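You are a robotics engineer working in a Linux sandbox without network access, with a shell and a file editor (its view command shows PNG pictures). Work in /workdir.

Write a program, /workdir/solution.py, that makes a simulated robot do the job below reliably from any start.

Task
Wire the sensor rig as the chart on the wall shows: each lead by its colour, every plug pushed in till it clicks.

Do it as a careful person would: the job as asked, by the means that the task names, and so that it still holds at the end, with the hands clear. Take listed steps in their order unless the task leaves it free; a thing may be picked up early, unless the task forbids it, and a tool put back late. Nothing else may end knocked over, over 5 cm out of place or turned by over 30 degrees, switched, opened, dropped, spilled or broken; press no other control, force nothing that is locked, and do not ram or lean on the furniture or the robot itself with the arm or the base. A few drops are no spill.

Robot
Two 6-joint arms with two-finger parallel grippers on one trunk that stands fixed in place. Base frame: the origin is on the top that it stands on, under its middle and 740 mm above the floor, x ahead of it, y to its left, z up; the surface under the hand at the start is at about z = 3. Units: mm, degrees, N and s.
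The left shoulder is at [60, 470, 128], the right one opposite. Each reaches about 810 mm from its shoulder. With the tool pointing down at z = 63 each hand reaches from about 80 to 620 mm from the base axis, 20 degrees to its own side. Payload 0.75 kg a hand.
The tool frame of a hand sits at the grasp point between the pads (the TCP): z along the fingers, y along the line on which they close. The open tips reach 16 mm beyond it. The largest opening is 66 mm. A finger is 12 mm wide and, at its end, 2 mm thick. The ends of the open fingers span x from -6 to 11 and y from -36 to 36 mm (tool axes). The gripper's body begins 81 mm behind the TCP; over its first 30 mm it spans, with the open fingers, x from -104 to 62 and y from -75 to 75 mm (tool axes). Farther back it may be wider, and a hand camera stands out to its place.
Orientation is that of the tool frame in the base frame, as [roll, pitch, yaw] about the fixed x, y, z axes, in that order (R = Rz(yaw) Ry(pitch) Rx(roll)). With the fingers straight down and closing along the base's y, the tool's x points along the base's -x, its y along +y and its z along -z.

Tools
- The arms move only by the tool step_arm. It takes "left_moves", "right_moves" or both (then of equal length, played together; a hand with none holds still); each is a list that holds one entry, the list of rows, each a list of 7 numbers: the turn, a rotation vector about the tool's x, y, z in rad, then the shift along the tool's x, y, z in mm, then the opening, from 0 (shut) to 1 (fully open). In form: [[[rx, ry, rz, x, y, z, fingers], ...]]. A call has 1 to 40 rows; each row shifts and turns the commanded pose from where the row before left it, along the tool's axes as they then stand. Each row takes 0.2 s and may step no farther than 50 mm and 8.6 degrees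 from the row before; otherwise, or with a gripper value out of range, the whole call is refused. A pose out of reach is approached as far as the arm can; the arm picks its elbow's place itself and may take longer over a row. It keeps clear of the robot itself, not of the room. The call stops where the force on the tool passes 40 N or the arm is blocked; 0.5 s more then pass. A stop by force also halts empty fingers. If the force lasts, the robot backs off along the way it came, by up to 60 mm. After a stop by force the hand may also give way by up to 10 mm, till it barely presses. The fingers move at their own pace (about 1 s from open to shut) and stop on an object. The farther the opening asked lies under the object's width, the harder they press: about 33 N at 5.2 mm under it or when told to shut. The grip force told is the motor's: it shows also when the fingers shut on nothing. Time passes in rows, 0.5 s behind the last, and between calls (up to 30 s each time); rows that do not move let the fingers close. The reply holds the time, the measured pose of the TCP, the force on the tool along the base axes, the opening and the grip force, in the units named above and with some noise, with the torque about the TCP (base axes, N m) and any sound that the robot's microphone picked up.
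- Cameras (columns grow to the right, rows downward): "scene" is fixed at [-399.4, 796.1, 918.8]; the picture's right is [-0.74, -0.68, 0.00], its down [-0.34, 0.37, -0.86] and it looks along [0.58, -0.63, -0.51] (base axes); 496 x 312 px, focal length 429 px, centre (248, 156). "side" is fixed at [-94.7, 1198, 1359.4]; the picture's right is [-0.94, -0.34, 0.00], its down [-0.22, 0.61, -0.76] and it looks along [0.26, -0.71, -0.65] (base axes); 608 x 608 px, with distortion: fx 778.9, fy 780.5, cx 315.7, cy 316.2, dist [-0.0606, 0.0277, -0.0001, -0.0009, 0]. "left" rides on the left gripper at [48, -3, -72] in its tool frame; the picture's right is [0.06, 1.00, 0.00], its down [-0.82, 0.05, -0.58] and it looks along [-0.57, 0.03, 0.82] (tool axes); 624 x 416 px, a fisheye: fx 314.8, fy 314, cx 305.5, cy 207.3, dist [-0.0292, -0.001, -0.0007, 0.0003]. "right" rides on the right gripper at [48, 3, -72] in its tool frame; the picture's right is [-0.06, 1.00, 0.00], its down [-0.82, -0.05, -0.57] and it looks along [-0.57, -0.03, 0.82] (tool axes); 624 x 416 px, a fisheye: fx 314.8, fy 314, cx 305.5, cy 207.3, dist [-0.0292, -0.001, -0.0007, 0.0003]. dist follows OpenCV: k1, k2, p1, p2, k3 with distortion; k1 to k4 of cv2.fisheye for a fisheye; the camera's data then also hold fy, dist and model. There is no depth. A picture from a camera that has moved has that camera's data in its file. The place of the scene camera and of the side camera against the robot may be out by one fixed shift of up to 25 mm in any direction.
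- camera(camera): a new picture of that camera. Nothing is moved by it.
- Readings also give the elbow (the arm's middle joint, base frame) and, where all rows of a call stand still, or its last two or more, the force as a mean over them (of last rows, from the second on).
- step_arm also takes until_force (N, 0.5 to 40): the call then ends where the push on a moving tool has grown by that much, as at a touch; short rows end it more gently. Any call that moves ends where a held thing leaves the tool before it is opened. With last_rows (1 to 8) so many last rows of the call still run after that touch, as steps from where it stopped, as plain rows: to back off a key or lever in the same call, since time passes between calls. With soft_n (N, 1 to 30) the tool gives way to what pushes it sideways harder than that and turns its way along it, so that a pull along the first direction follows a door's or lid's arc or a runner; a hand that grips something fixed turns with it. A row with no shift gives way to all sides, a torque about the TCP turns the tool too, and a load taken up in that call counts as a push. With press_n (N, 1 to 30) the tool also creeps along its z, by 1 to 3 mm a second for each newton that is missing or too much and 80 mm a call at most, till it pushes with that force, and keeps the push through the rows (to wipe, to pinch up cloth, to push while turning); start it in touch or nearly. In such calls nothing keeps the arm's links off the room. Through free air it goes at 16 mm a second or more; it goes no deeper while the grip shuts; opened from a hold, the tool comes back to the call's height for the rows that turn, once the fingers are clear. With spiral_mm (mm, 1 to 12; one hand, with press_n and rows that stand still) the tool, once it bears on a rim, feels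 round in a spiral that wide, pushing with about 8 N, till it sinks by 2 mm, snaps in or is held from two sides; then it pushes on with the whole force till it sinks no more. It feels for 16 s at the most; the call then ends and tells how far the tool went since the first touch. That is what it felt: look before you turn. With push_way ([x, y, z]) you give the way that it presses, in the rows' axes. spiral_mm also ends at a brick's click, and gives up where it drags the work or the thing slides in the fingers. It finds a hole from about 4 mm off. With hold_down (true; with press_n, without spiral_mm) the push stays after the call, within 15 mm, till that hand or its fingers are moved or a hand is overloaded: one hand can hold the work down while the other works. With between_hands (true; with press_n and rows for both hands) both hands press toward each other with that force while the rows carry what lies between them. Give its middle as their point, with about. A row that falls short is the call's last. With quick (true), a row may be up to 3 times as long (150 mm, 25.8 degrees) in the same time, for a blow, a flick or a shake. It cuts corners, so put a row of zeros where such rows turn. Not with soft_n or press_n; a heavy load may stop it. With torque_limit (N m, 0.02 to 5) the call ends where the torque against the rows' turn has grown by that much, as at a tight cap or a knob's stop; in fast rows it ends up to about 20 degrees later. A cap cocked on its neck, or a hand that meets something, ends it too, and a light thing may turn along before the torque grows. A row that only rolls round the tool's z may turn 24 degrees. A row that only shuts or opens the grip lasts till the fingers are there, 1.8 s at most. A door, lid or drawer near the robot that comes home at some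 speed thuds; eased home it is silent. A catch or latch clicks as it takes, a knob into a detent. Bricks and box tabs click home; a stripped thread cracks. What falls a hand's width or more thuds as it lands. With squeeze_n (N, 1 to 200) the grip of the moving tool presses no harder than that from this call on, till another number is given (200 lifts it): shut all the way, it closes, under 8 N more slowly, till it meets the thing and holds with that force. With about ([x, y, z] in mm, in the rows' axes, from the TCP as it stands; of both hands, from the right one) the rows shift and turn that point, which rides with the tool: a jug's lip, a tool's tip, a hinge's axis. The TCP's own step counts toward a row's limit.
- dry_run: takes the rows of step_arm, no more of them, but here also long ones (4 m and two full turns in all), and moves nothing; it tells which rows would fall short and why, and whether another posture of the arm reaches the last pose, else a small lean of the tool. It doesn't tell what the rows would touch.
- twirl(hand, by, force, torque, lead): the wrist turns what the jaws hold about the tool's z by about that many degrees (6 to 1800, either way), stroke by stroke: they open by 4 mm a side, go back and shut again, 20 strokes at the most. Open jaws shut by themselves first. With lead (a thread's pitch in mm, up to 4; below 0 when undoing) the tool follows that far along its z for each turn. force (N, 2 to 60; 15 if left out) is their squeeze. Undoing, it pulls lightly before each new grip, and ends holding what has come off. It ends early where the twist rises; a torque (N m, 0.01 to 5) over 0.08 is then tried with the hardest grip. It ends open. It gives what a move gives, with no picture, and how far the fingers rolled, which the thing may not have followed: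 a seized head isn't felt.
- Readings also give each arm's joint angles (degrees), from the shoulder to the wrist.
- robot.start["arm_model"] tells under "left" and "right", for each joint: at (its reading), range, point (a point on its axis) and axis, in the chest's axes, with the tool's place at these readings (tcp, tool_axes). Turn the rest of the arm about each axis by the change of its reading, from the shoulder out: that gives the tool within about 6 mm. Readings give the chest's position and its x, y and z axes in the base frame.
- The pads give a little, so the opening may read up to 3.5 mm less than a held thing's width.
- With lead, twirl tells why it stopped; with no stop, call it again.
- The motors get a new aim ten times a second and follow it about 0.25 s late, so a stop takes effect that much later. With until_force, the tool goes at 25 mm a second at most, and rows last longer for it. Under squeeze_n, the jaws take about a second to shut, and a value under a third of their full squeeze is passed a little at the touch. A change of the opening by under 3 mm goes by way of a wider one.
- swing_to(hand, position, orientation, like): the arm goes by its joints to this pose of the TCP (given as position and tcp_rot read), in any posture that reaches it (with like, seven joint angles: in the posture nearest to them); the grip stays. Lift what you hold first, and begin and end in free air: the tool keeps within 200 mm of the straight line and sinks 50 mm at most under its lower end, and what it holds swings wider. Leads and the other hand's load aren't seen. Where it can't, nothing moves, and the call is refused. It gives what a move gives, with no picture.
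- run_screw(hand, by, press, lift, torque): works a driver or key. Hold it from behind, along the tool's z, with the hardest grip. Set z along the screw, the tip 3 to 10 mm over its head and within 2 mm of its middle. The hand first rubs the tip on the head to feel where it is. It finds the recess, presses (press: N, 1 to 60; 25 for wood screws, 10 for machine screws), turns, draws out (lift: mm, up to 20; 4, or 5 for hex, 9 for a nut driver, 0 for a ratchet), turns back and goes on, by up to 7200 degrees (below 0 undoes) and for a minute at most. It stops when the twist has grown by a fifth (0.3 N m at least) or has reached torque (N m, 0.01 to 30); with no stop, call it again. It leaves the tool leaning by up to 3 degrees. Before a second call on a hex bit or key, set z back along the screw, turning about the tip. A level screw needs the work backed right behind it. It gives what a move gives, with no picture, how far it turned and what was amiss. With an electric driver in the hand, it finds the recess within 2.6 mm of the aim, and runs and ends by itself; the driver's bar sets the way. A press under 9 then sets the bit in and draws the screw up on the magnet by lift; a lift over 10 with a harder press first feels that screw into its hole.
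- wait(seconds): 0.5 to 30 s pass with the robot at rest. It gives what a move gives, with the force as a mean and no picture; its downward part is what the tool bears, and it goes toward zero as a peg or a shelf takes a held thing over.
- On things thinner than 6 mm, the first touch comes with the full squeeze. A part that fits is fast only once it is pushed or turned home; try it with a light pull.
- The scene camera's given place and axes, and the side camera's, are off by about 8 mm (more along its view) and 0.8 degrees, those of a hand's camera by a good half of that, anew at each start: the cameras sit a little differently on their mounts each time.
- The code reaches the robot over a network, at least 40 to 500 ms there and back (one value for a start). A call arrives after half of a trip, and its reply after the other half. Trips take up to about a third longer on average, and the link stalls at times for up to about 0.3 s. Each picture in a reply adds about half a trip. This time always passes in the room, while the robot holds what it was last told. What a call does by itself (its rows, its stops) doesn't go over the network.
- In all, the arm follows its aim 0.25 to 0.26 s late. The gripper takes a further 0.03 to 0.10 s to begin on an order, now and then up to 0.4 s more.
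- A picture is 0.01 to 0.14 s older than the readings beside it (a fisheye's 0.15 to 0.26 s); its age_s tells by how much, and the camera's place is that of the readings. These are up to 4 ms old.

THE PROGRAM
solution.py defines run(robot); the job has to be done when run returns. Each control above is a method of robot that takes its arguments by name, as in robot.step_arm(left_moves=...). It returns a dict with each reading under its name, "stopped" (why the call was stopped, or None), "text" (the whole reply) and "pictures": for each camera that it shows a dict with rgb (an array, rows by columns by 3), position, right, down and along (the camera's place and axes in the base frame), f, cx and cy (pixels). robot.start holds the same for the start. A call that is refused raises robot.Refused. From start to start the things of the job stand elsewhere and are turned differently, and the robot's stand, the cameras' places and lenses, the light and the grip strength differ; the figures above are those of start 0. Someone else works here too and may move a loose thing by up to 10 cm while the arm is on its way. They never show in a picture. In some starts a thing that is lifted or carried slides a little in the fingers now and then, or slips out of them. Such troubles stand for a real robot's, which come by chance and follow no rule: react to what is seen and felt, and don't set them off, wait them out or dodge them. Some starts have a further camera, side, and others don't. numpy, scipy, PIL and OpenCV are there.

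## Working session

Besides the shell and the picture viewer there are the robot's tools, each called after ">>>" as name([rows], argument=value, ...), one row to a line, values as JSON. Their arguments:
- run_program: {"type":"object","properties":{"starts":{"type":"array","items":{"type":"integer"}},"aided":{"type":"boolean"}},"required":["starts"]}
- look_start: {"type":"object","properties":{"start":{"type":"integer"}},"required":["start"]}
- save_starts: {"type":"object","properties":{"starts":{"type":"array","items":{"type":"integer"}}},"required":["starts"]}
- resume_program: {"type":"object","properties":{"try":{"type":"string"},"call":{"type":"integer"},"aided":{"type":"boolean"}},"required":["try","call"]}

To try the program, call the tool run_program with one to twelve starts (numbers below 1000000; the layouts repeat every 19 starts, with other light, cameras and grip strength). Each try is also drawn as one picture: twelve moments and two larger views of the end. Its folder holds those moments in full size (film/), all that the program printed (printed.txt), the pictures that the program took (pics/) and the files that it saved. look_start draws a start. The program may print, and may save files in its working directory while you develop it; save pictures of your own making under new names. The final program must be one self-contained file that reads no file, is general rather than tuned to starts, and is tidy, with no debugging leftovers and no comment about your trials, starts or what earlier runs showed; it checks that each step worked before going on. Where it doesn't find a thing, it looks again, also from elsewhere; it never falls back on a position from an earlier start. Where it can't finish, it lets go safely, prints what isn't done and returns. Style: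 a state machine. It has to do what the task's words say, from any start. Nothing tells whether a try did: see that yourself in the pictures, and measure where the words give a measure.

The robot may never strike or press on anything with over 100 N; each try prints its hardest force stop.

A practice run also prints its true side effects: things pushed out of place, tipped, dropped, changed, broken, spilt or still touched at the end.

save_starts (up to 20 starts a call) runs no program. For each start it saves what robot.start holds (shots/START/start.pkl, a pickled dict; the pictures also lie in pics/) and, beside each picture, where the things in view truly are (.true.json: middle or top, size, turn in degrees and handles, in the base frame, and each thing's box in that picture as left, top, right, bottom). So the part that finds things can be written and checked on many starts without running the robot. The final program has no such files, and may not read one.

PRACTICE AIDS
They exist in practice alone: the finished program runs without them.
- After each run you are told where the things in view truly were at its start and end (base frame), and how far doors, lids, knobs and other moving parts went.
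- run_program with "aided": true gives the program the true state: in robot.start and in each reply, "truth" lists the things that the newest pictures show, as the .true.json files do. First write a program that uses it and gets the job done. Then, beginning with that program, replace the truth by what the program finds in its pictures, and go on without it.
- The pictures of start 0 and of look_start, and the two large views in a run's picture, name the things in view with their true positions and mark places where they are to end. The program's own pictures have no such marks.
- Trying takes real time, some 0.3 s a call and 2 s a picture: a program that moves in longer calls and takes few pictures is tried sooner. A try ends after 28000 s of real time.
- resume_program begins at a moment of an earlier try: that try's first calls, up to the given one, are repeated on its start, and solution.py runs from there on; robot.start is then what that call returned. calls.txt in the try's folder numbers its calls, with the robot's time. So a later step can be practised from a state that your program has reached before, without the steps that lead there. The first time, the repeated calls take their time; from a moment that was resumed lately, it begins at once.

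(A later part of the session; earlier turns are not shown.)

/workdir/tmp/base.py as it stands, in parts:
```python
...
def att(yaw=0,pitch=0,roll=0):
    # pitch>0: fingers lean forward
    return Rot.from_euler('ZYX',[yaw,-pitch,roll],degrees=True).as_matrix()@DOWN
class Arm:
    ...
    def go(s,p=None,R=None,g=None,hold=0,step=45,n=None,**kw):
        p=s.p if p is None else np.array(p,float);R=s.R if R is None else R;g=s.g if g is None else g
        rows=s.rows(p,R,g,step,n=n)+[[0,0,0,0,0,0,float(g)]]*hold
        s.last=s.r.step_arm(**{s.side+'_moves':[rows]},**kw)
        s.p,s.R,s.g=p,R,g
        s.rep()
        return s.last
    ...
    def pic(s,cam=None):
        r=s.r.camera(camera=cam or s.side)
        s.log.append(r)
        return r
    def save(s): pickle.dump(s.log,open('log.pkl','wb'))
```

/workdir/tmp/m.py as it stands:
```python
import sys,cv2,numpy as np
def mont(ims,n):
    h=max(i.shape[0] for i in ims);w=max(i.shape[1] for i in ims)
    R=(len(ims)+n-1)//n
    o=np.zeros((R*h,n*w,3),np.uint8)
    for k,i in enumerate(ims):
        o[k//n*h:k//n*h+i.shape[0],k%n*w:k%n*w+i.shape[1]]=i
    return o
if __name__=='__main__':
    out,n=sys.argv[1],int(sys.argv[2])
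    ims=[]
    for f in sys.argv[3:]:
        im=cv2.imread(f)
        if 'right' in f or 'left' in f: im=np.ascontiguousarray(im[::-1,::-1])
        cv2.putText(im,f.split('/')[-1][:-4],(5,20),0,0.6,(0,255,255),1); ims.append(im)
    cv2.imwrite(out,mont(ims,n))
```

View /workdir/tmp/a.png

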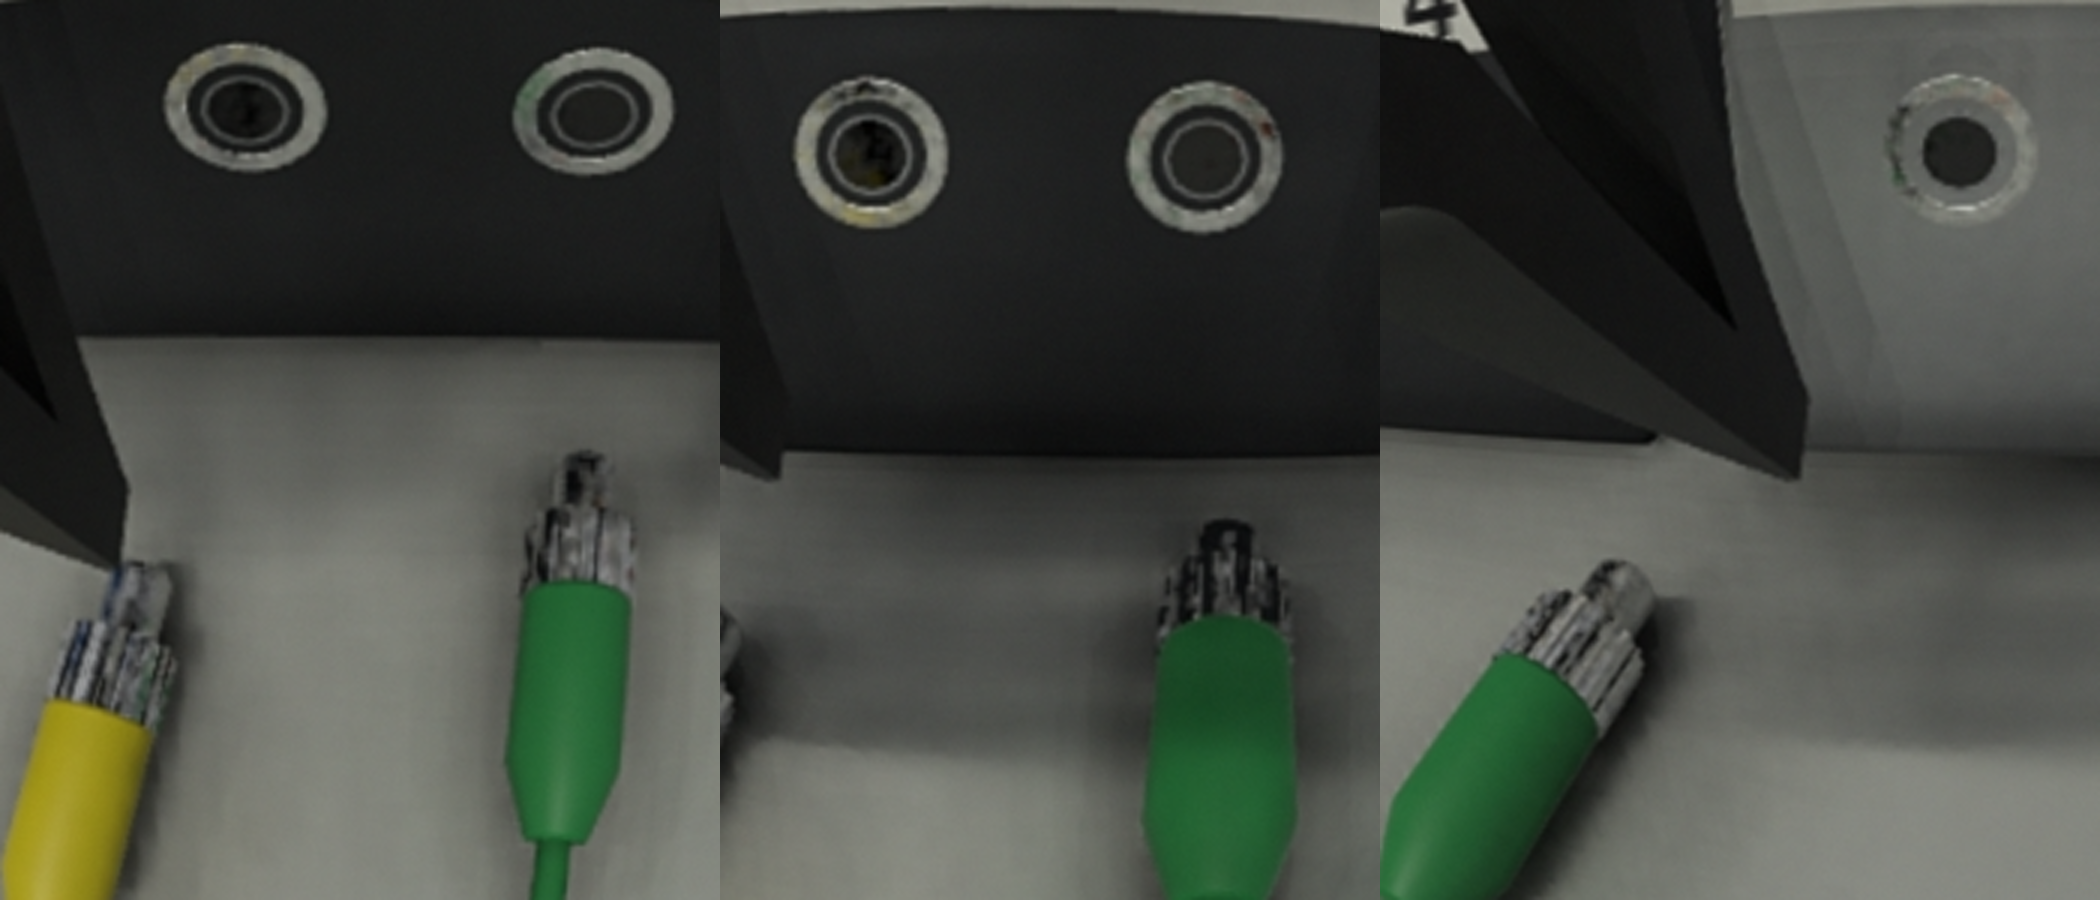

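```bash
cd /workdir; cat > tmp/geo.py <<'E'
import numpy as np, cv2, pickle, json
from scipy.spatial.transform import Rotation as Rot
from scipy.optimize import least_squares
from scipy import ndimage as ndi
np.set_printoptions(precision=2, suppress=True, linewidth=170)
class Cam:
    def __init__(s,d):
        s.rgb=d['rgb'];s.p=np.array(d['position'],float)
        R=np.array([d['right'],d['down'],d['along']],float).T
        u,_,v=np.linalg.svd(R);s.R=u@v
        s.f=np.array([d['f'],d.get('fy',d['f'])]);s.c=np.array([d['cx'],d['cy']]);s.k=np.array(d['dist'])
    def pc(s,Q):
        r=np.hypot(Q[...,0],Q[...,1])+1e-9;t=np.arctan2(r,Q[...,2]);t2=t*t;k=s.k
        td=t*(1+t2*(k[0]+t2*(k[1]+t2*(k[2]+t2*k[3]))))
        return Q[...,:2]*(td/r)[...,None]*s.f+s.c
    def proj(s,P,p=None,R=None):
        return s.pc((np.asarray(P,float)-(s.p if p is None else p))@(s.R if R is None else R))
    def rc(s,uv):
        m=(np.asarray(uv,float)-s.c)/s.f;td=np.hypot(m[...,0],m[...,1])+1e-12;t=td.copy();k=s.k
        for _ in range(8):
            t2=t*t;t=td/(1+t2*(k[0]+t2*(k[1]+t2*(k[2]+t2*k[3]))))
        return np.concatenate([m*(np.sin(t)/td)[...,None],np.cos(t)[...,None]],-1)
    def ray(s,uv): return s.rc(uv)@s.R.T
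    def onz(s,uv,z):
        r=s.ray(uv);return s.p+r*((z-s.p[2])/r[...,2])[...,None]
    def onx(s,uv,x):
        r=s.ray(uv);return s.p+r*((x-s.p[0])/r[...,0])[...,None]
    def warp(s,P):
        uv=s.proj(P).astype(np.float32);return cv2.remap(s.rgb,uv[...,0],uv[...,1],cv2.INTER_CUBIC)
def grid(o,a,b,w,h):
    return np.array(o,float)+np.arange(w)[None,:,None]*np.array(a,float)+np.arange(h)[:,None,None]*np.array(b,float)
def loadpic(f):
    d=json.load(open(f[:-4]+'.json'));d['rgb']=cv2.imread(f)[...,::-1].copy();return Cam(d)
E
cat > tmp/t1.py <<'E'
exec(open('tmp/geo.py').read())
L=pickle.load(open('runs/002_start0/log.pkl','rb'))
print(L[0]['truth'].keys() if isinstance(L[0]['truth'],dict) else len(L[0]['truth']))
T=[t for t in json.load(open('shots/0/pics/000_scene.true.json'))['things'] if 'plug' in t['name']]
ims=[]
for i in (0,3,4,8):
    c=Cam(L[i]['pictures']['right'])
    g=grid([600,100,11],[0,-.6,0],[-.6,0,0],900,520)
    im=c.warp(g)
    for t in T:
        p=np.array(t['centre']);a=np.radians(t['yaw']+90);d=np.array([np.cos(a),np.sin(a),0])
        q=[(int((100-x[1])/.6),int((600-x[0])/.6)) for x in (p-27.5*d,p+27.5*d)]
        cv2.line(im,*q,(255,0,255),1)
    ims.append(im)
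cv2.imwrite('tmp/a.png',np.vstack([np.hstack(ims[:2]),np.hstack(ims[2:])])[...,::-1])
E
python3 tmp/t1.py
```

```text
16
```

View /workdir/tmp/a.png

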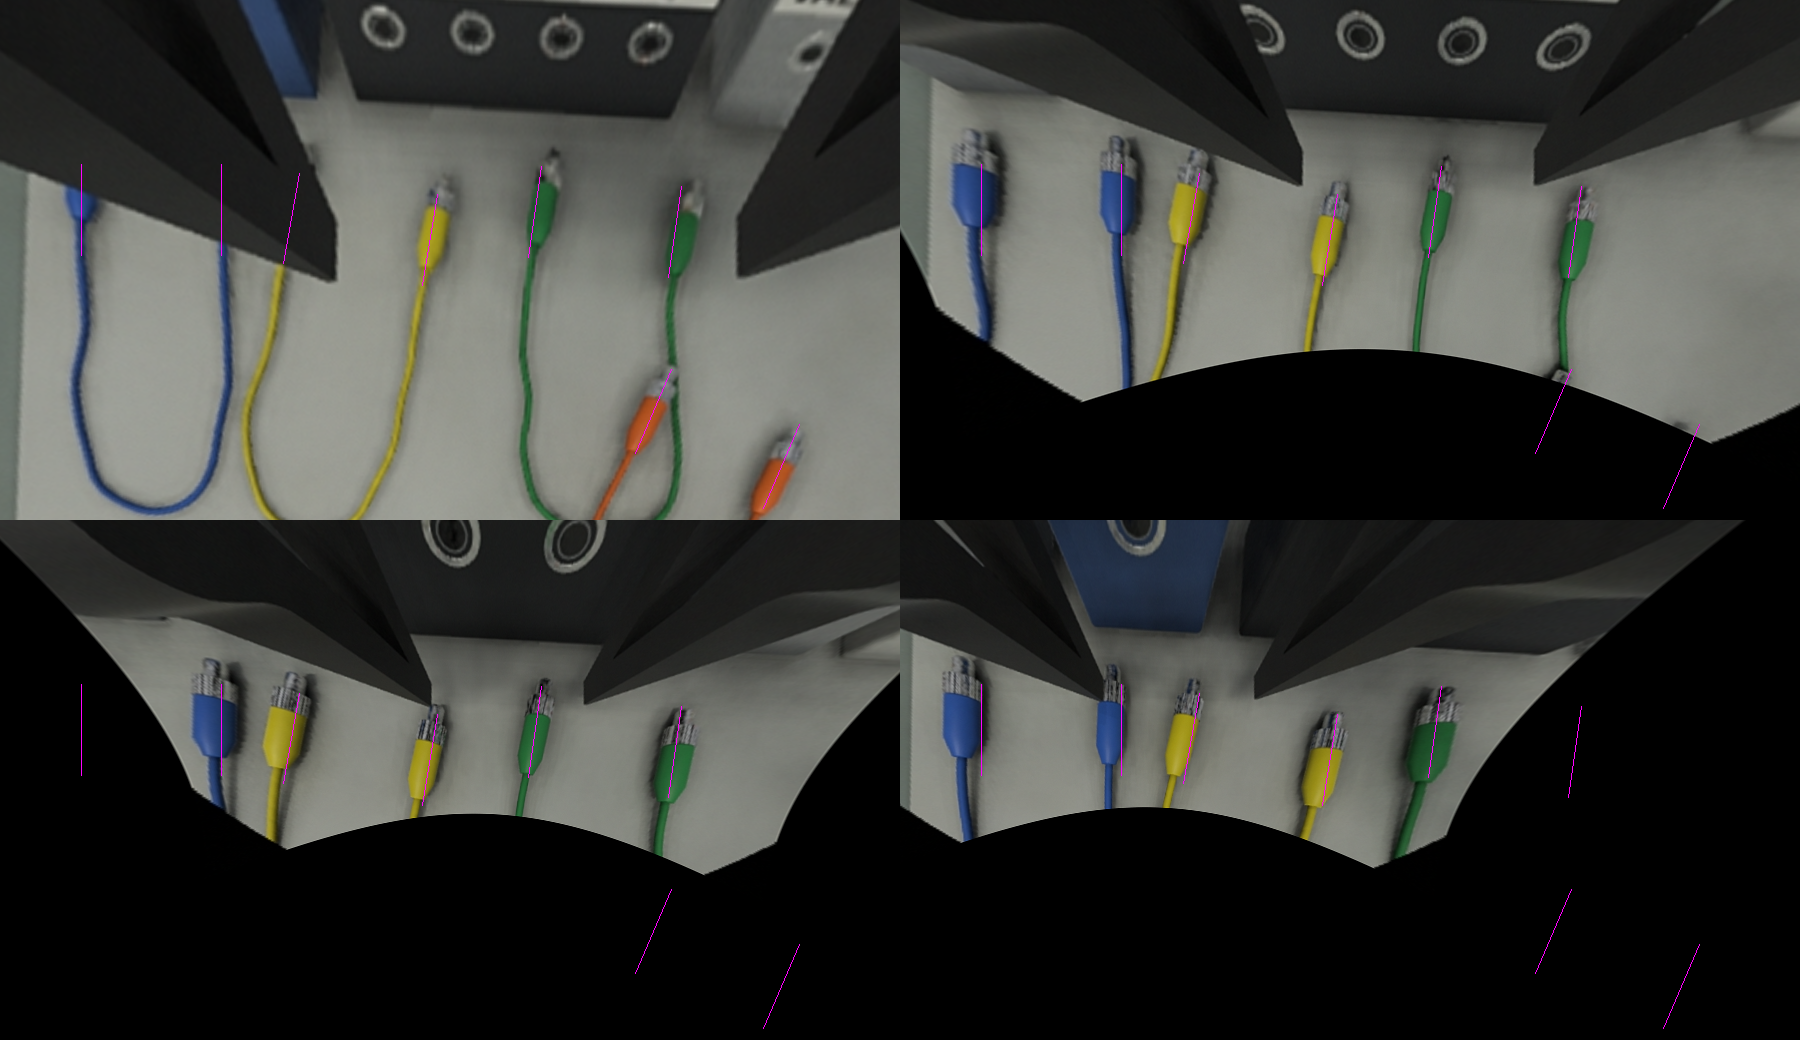

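```bash
cd /workdir; cat > tmp/t1.py <<'E'
exec(open('tmp/geo.py').read())
L=pickle.load(open('runs/002_start0/log.pkl','rb'))
ims=[]
for i in (1,0,3,5):
    c=Cam(L[i]['pictures']['right'])
    a=np.radians(-3)
    t=np.array([np.sin(a),-np.cos(a),0])
    g=grid(np.array([545,-200,160])-t*300,t*.4,[0,0,-.4],1500,430 if i==1 else 430)
    im=c.warp(g)
    ims.append(im if i==1 else im[150:])
cv2.imwrite('tmp/a.png',np.vstack(ims)[...,::-1])
E
python3 tmp/t1.py
```

```text
(no output)
```

View /workdir/tmp/a.png

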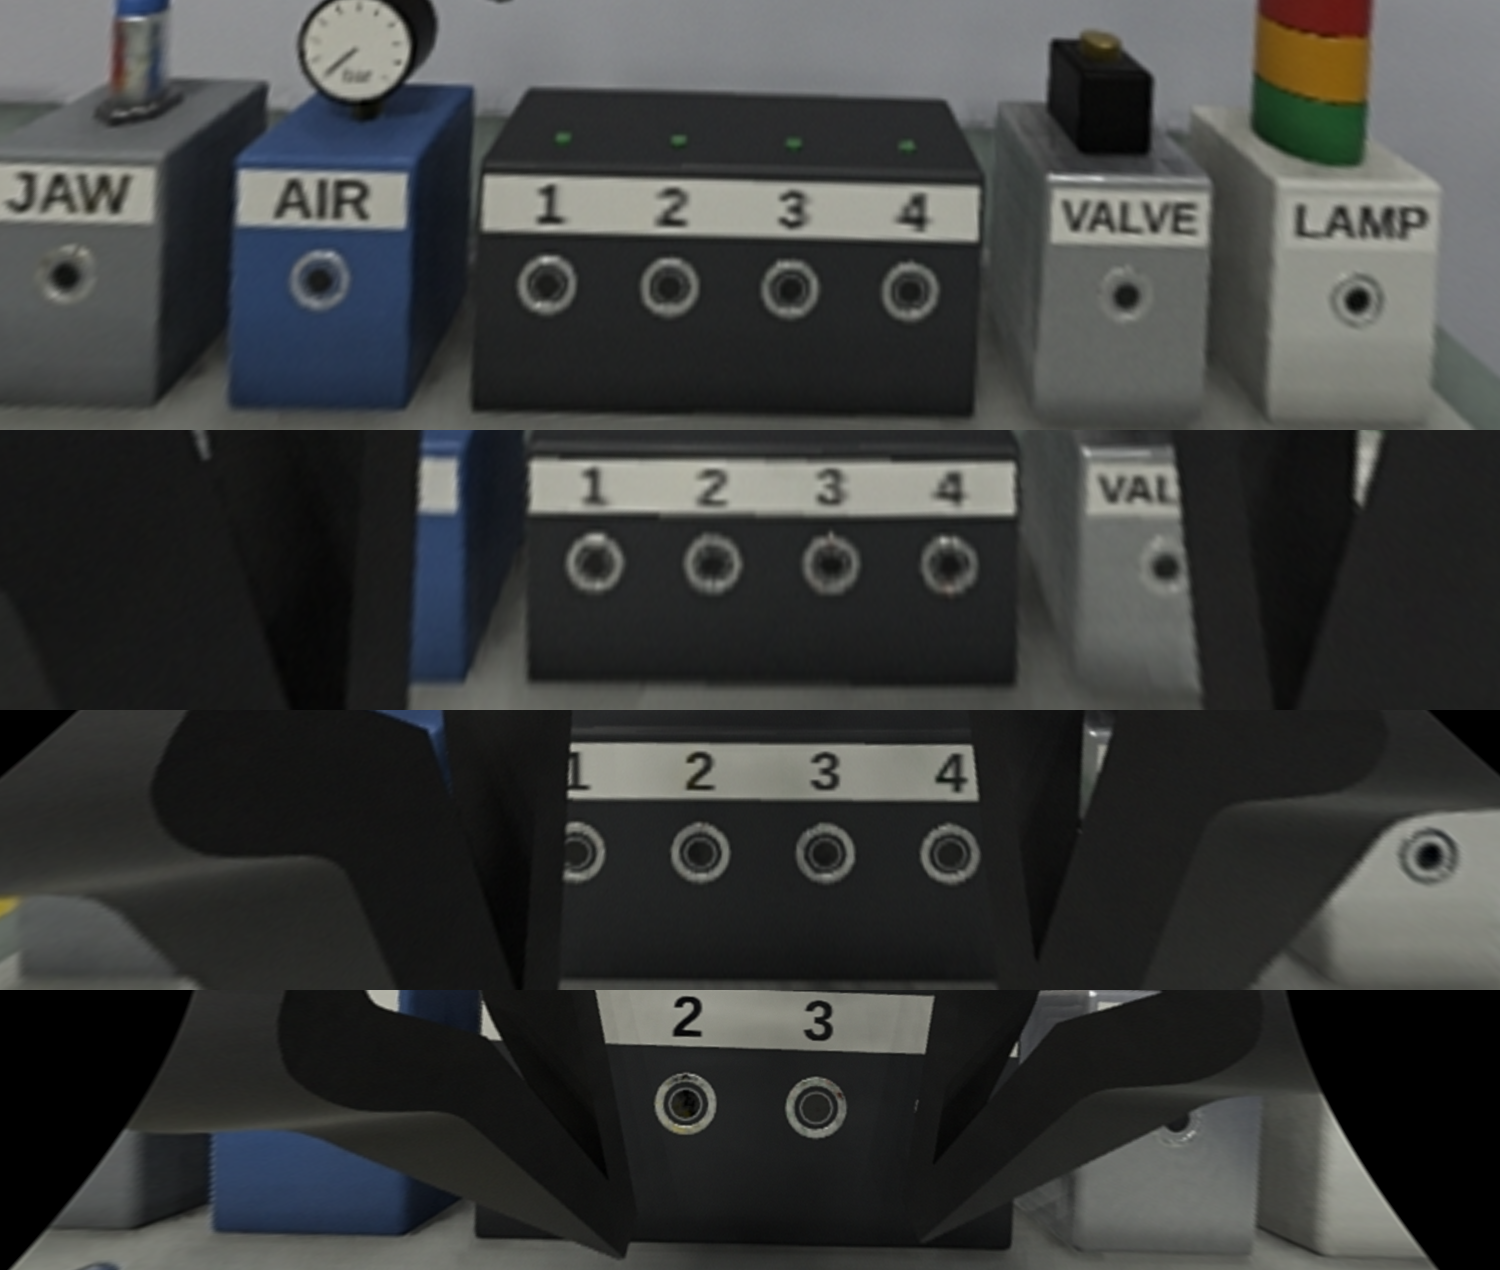

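```bash
cd /workdir; cat tmp/base.py > solution.py; cat >> solution.py <<'E'
def run(robot):
    a=Arm(robot,'right')
    R=att(-10,25)
    d=np.array([np.cos(np.radians(-10)),np.sin(np.radians(-10)),0])
    P=np.array([456,-156,11.])-d*12
    a.go(P+[0,0,120],R,hold=2); a.pic()
    a.go(P+[0,0,45],R,g=.5,hold=2); a.pic()
    for z in (30,24,20,16,12,8):
        a.go(P+[0,0,z],R,hold=3)
    a.pic()
    a.go(g=0,hold=5); a.pic()
    a.go(P+[0,0,60],hold=2); a.pic()
    a.go([470,-180,66],att(-3,25),hold=2); a.pic()
    a.pic('scene'); a.pic('side')
    print([t for t in a.log[-1]['truth'] if 'yellow' in t['name']])
    a.save()
E
```

```text
(no output)
```

>>> run_program(starts=[0], aided=true)

```text
start 0: the program ran to its end; ended at 23 s after 19 calls; force stops 0; side effects: rig yellow lead b is still touched; picture: runs/003_start0/film.png
truly, at the start (base frame, mm): yellow lead middle [345.0, -97.0, 6.0]; yellow plug middle [469.0, -75.0, 11.0], turned -100.0 degrees; yellow plug middle [456.0, -158.0, 11.0], turned -100.0 degrees; blue lead middle [354.0, 9.0, 6.0]; blue plug middle [474.0, 51.0, 11.0], turned -90.0 degrees; blue plug middle [474.0, -33.0, 11.0], turned -90.0 degrees; orange lead middle [226.0, -284.0, 6.0]; orange plug middle [353.0, -292.0, 11.0], turned -113.0 degrees; orange plug middle [320.0, -369.0, 11.0], turned -113.0 degrees; green lead middle [349.0, -261.0, 7.0]; green plug middle [473.0, -221.0, 11.0], turned -98.0 degrees; green plug middle [461.0, -305.0, 11.0], turned -98.0 degrees; black loupe middle [260.0, 410.0, 20.0], turned -90.0 degrees; red caddy middle [450.0, 290.0, 15.0], turned -90.0 degrees; orange oilstone middle [250.0, 338.0, 13.0], turned 0.0 degrees; marking blue tin middle [260.0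, 255.0, 16.0], turned -90.0 degrees
truly, at the end (base frame, mm): yellow lead middle [359.0, -126.0, 16.0]; yellow plug middle [470.0, -73.0, 11.0], turned -99.0 degrees; yellow plug middle [482.0, -188.0, 46.0], turned -92.0 degrees; blue lead middle [354.0, 9.0, 6.0]; blue plug middle [474.0, 51.0, 11.0], turned -90.0 degrees; blue plug middle [474.0, -33.0, 11.0], turned -90.0 degrees; orange lead middle [226.0, -284.0, 6.0]; orange plug middle [353.0, -292.0, 11.0], turned -113.0 degrees; orange plug middle [320.0, -369.0, 11.0], turned -113.0 degrees; green lead middle [349.0, -261.0, 7.0]; green plug middle [473.0, -221.0, 11.0], turned -98.0 degrees; green plug middle [461.0, -305.0, 11.0], turned -98.0 degrees; black loupe middle [260.0, 410.0, 20.0], turned -90.0 degrees; red caddy middle [450.0, 290.0, 15.0], turned -90.0 degrees; orange oilstone middle [250.0, 338.0, 13.0], turned 0.0 degrees; marking blue tin middle [260.0, 255.0, 16.0], turned -90.0 degrees
t=2.5 cmd [ 444.18 -153.92  131.  ] err [-2.88 -2.28 -2.5 ] rerr [-0.75  0.43  0.12] F [-5.7, -6.8, -2.0] gap 66.3 0.1 None []
t=4.5 cmd [ 444.18 -153.92   56.  ] err [1.02 1.62 3.7 ] rerr [-0.11 -0.08  0.36] F [0.1, 1.4, 3.5] gap 32.8 0.0 None []
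t=6.5 cmd [ 444.18 -153.92   41.  ] err [1.62 1.82 4.3 ] rerr [-0.12 -0.18  0.36] F [1.1, 1.5, 2.9] gap 32.8 0.0 None []
t=8.1 cmd [ 444.18 -153.92   35.  ] err [1.92 1.92 4.7 ] rerr [-0.12 -0.18  0.36] F [1.2, 1.5, 3.9] gap 32.8 0.0 None []
t=9.7 cmd [ 444.18 -153.92   31.  ] err [1.52 1.42 4.4 ] rerr [-0.12 -0.18  0.36] F [0.8, 1.6, 3.8] gap 32.8 0.0 None []
t=11.3 cmd [ 444.18 -153.92   27.  ] err [1.42 1.22 4.4 ] rerr [-0.12 -0.18  0.26] F [0.7, 1.3, 3.7] gap 32.8 0.0 None []
t=12.9 cmd [ 444.18 -153.92   23.  ] err [1.62 1.62 4.1 ] rerr [-0.12 -0.18  0.26] F [1.0, 1.6, 2.7] gap 32.8 0.1 None []
t=14.5 cmd [ 444.18 -153.92   19.  ] err [0.92 0.82 4.4 ] rerr [-0.21 -0.17  0.32] F [1.5, 1.4, 3.5] gap 32.8 0.0 None []
t=17.3 cmd [ 444.18 -153.92   19.  ] err [1.22 0.52 3.8 ] rerr [-0.05 -0.3   0.  ] F [0.7, -0.2, 4.2] gap 13.7 32.9 None []
t=19.3 cmd [ 444.18 -153.92   71.  ] err [ -2.48  -3.78 -12.7 ] rerr [-1.66  1.09 -0.23] F [-1.1, -0.3, -5.1] gap 13.7 32.9 None []
t=21.1 cmd [ 470. -180.   66.] err [ 3.  -2.7 -7.4] rerr [-0.98  0.35 -0.36] F [7.1, 6.0, -2.2] gap 13.7 32.6 None []
[{'name': 'yellow lead', 'centre': [359.0, -126.0, 16.0], 'corners': [[298.0, -153.0, 9.0], [456.0, -187.0, 46.0], [444.0, -69.0, 11.0], [310.0, -85.0, 5.0]], 'top_z': 46.0}, {'name': 'yellow plug', 'centre': [470.0, -73.0, 11.0], 'size': [15.0, 15.0, 55.0], 'yaw': -99.0, 'tilt': 90, 'foot_top_z': [1.0, 20.0]}, {'name': 'yellow plug', 'centre': [482.0, -188.0, 46.0], 'size': [15.0, 15.0, 55.0], 'yaw': -92.0, 'tilt': 89, 'foot_top_z': [37.0, 54.0]}]
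```

```bash
cd /workdir; d=$(ls -d runs/* | tail -1); python3 tmp/m.py tmp/a.png 3 $(ls $d/pics/*_right.png | tail -n +2)
```

```text
(no output)
```

View /workdir/tmp/a.png

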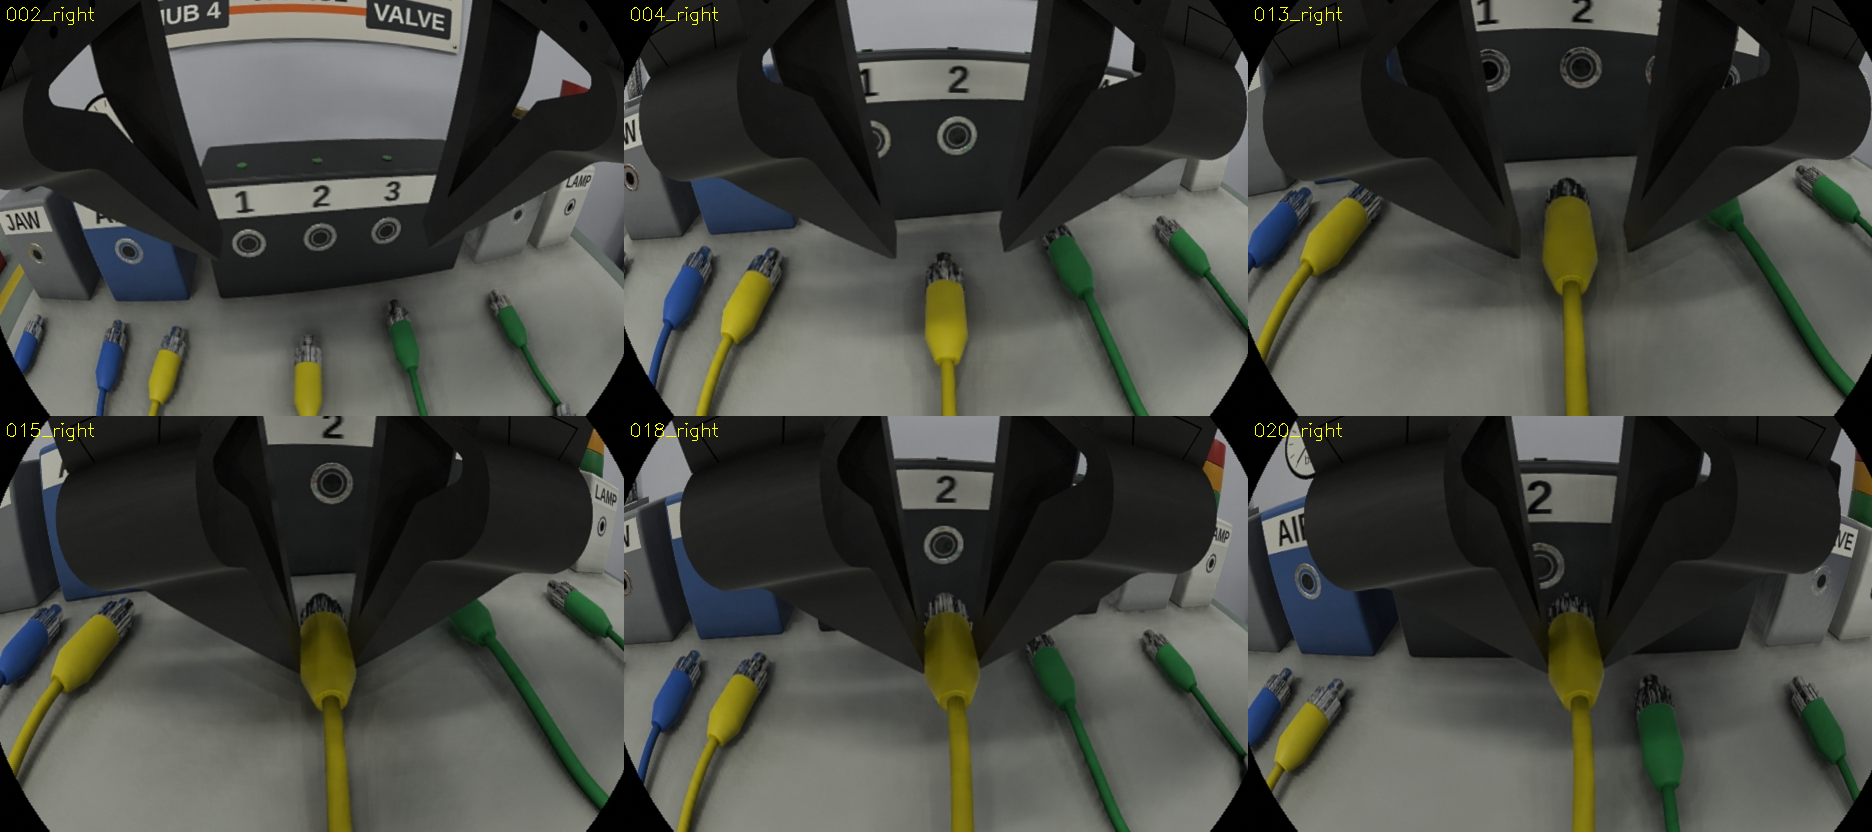

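```bash
cd /workdir; cat > tmp/kin.py <<'E'
class Kin:
    def __init__(s,start,side):
        m=start['arm_model'][side];s.idx=[i for i,a in enumerate(m['axis']) if np.linalg.norm(a)>.5]
        A=np.array(start['chest axes'],float).T;o=np.array(start['chest position'],float)
        s.q0=np.radians(m['at'])[s.idx];s.pt=np.array(m['point'])[s.idx]@A.T+o
        ax=np.array(m['axis'])[s.idx]@A.T;s.ax=ax/np.linalg.norm(ax,axis=1)[:,None]
        s.lim=np.radians(m['range'])[s.idx]
        s.p0=A@m['tcp']+o;u,_,v=np.linalg.svd(A@np.array(m['tool_axes']).T);s.R0=u@v
    def fk(s,q,jac=False):
        R=np.eye(3);t=np.zeros(3);W=[];P=[]
        Rs=Rot.from_rotvec(s.ax*(q-s.q0)[:,None]).as_matrix()
        for a,p,Ri in zip(s.ax,s.pt,Rs):
            W.append(R@a);P.append(R@p+t)
            t=t+R@(p-Ri@p);R=R@Ri
        p=R@s.p0+t;Rt=R@s.R0
        if not jac: return p,Rt
        W=np.array(W);P=np.array(P)
        return p,Rt,np.vstack([np.cross(W,p-P).T,W.T])
    def ik(s,p,R,q):
        q=q.copy();w=np.array([1,1,1,200,200,200.])
        for _ in range(40):
            pp,RR,J=s.fk(q,True)
            e=np.r_[p-pp,Rot.from_matrix(R@RR.T).as_rotvec()]*w;J=J*w[:,None]
            if np.abs(e).max()<.02: break
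            d=np.linalg.solve(J.T@J+25*np.eye(6),J.T@e);q=np.clip(q+d*min(1,.4/np.abs(d).max()),s.lim[:,0],s.lim[:,1])
        return q,np.linalg.norm(e)
E
cat tmp/base.py tmp/kin.py > solution.py; cat >> solution.py <<'E'
def run(robot):
    rng=np.random.default_rng(1)
    plugs=[t for t in robot.start['truth'] if 'plug' in t['name']]
    cad=[t for t in robot.start['truth'] if 'caddy' in t['name']][0]['centre'][0]
    face=cad+80
    out={'start':{k:v for k,v in robot.start.items() if k!='pictures'},'rec':[]}
    arms={s:Arm(robot,s) for s in ('left','right')}
    a=arms['left']; a.go([330,380,250],att(),hold=1)
    for side,yr,N in (('right',(-440,-20),36),('left',(-160,80),22)):
        a=arms[side];K=Kin(robot.start,side)
        q=np.radians(a.last[side+'_joint angles'])[K.idx]
        poses=[]
        while len(poses)<N:
            pitch=rng.uniform(5,40);yaw=rng.uniform(-25,25);roll=rng.uniform(-8,8)
            p=np.array([rng.uniform(270,face-(45 if pitch>22 else 110)),rng.uniform(*yr),rng.choice([65,70,90,130,180])])
            qq,e=K.ik(p,att(yaw,pitch,roll),q)
            if e<.5 and qq[2]>np.radians(25): poses.append((p,att(yaw,pitch,roll)))
        poses.sort(key=lambda x:x[0][1]*(1 if side=='right' else -1)+rng.normal()*50)
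        for p,R in poses:
            r=a.go(p,R,hold=2)
            pic=robot.camera(camera=side)['pictures'][side]
            out['rec'].append(dict(side=side,p=a.p,R=a.R,read={k:v for k,v in r.items() if k not in('truth','pictures','text')},pic=pic))
        for k in range(30):
            r=a.go(a.p+rng.normal(size=3)*[3,3,2]*(k%3+1)/2+[0,0,.5],hold=2)
            out['rec'].append(dict(side=side,p=a.p,R=a.R,read={k:v for k,v in r.items() if k not in('truth','pictures','text')},pic=None))
        a.go([330,-420 if side=='right' else 380,250],att(),hold=1)
    pickle.dump(out,open('log.pkl','wb'))
E
```

```text
(no output)
```

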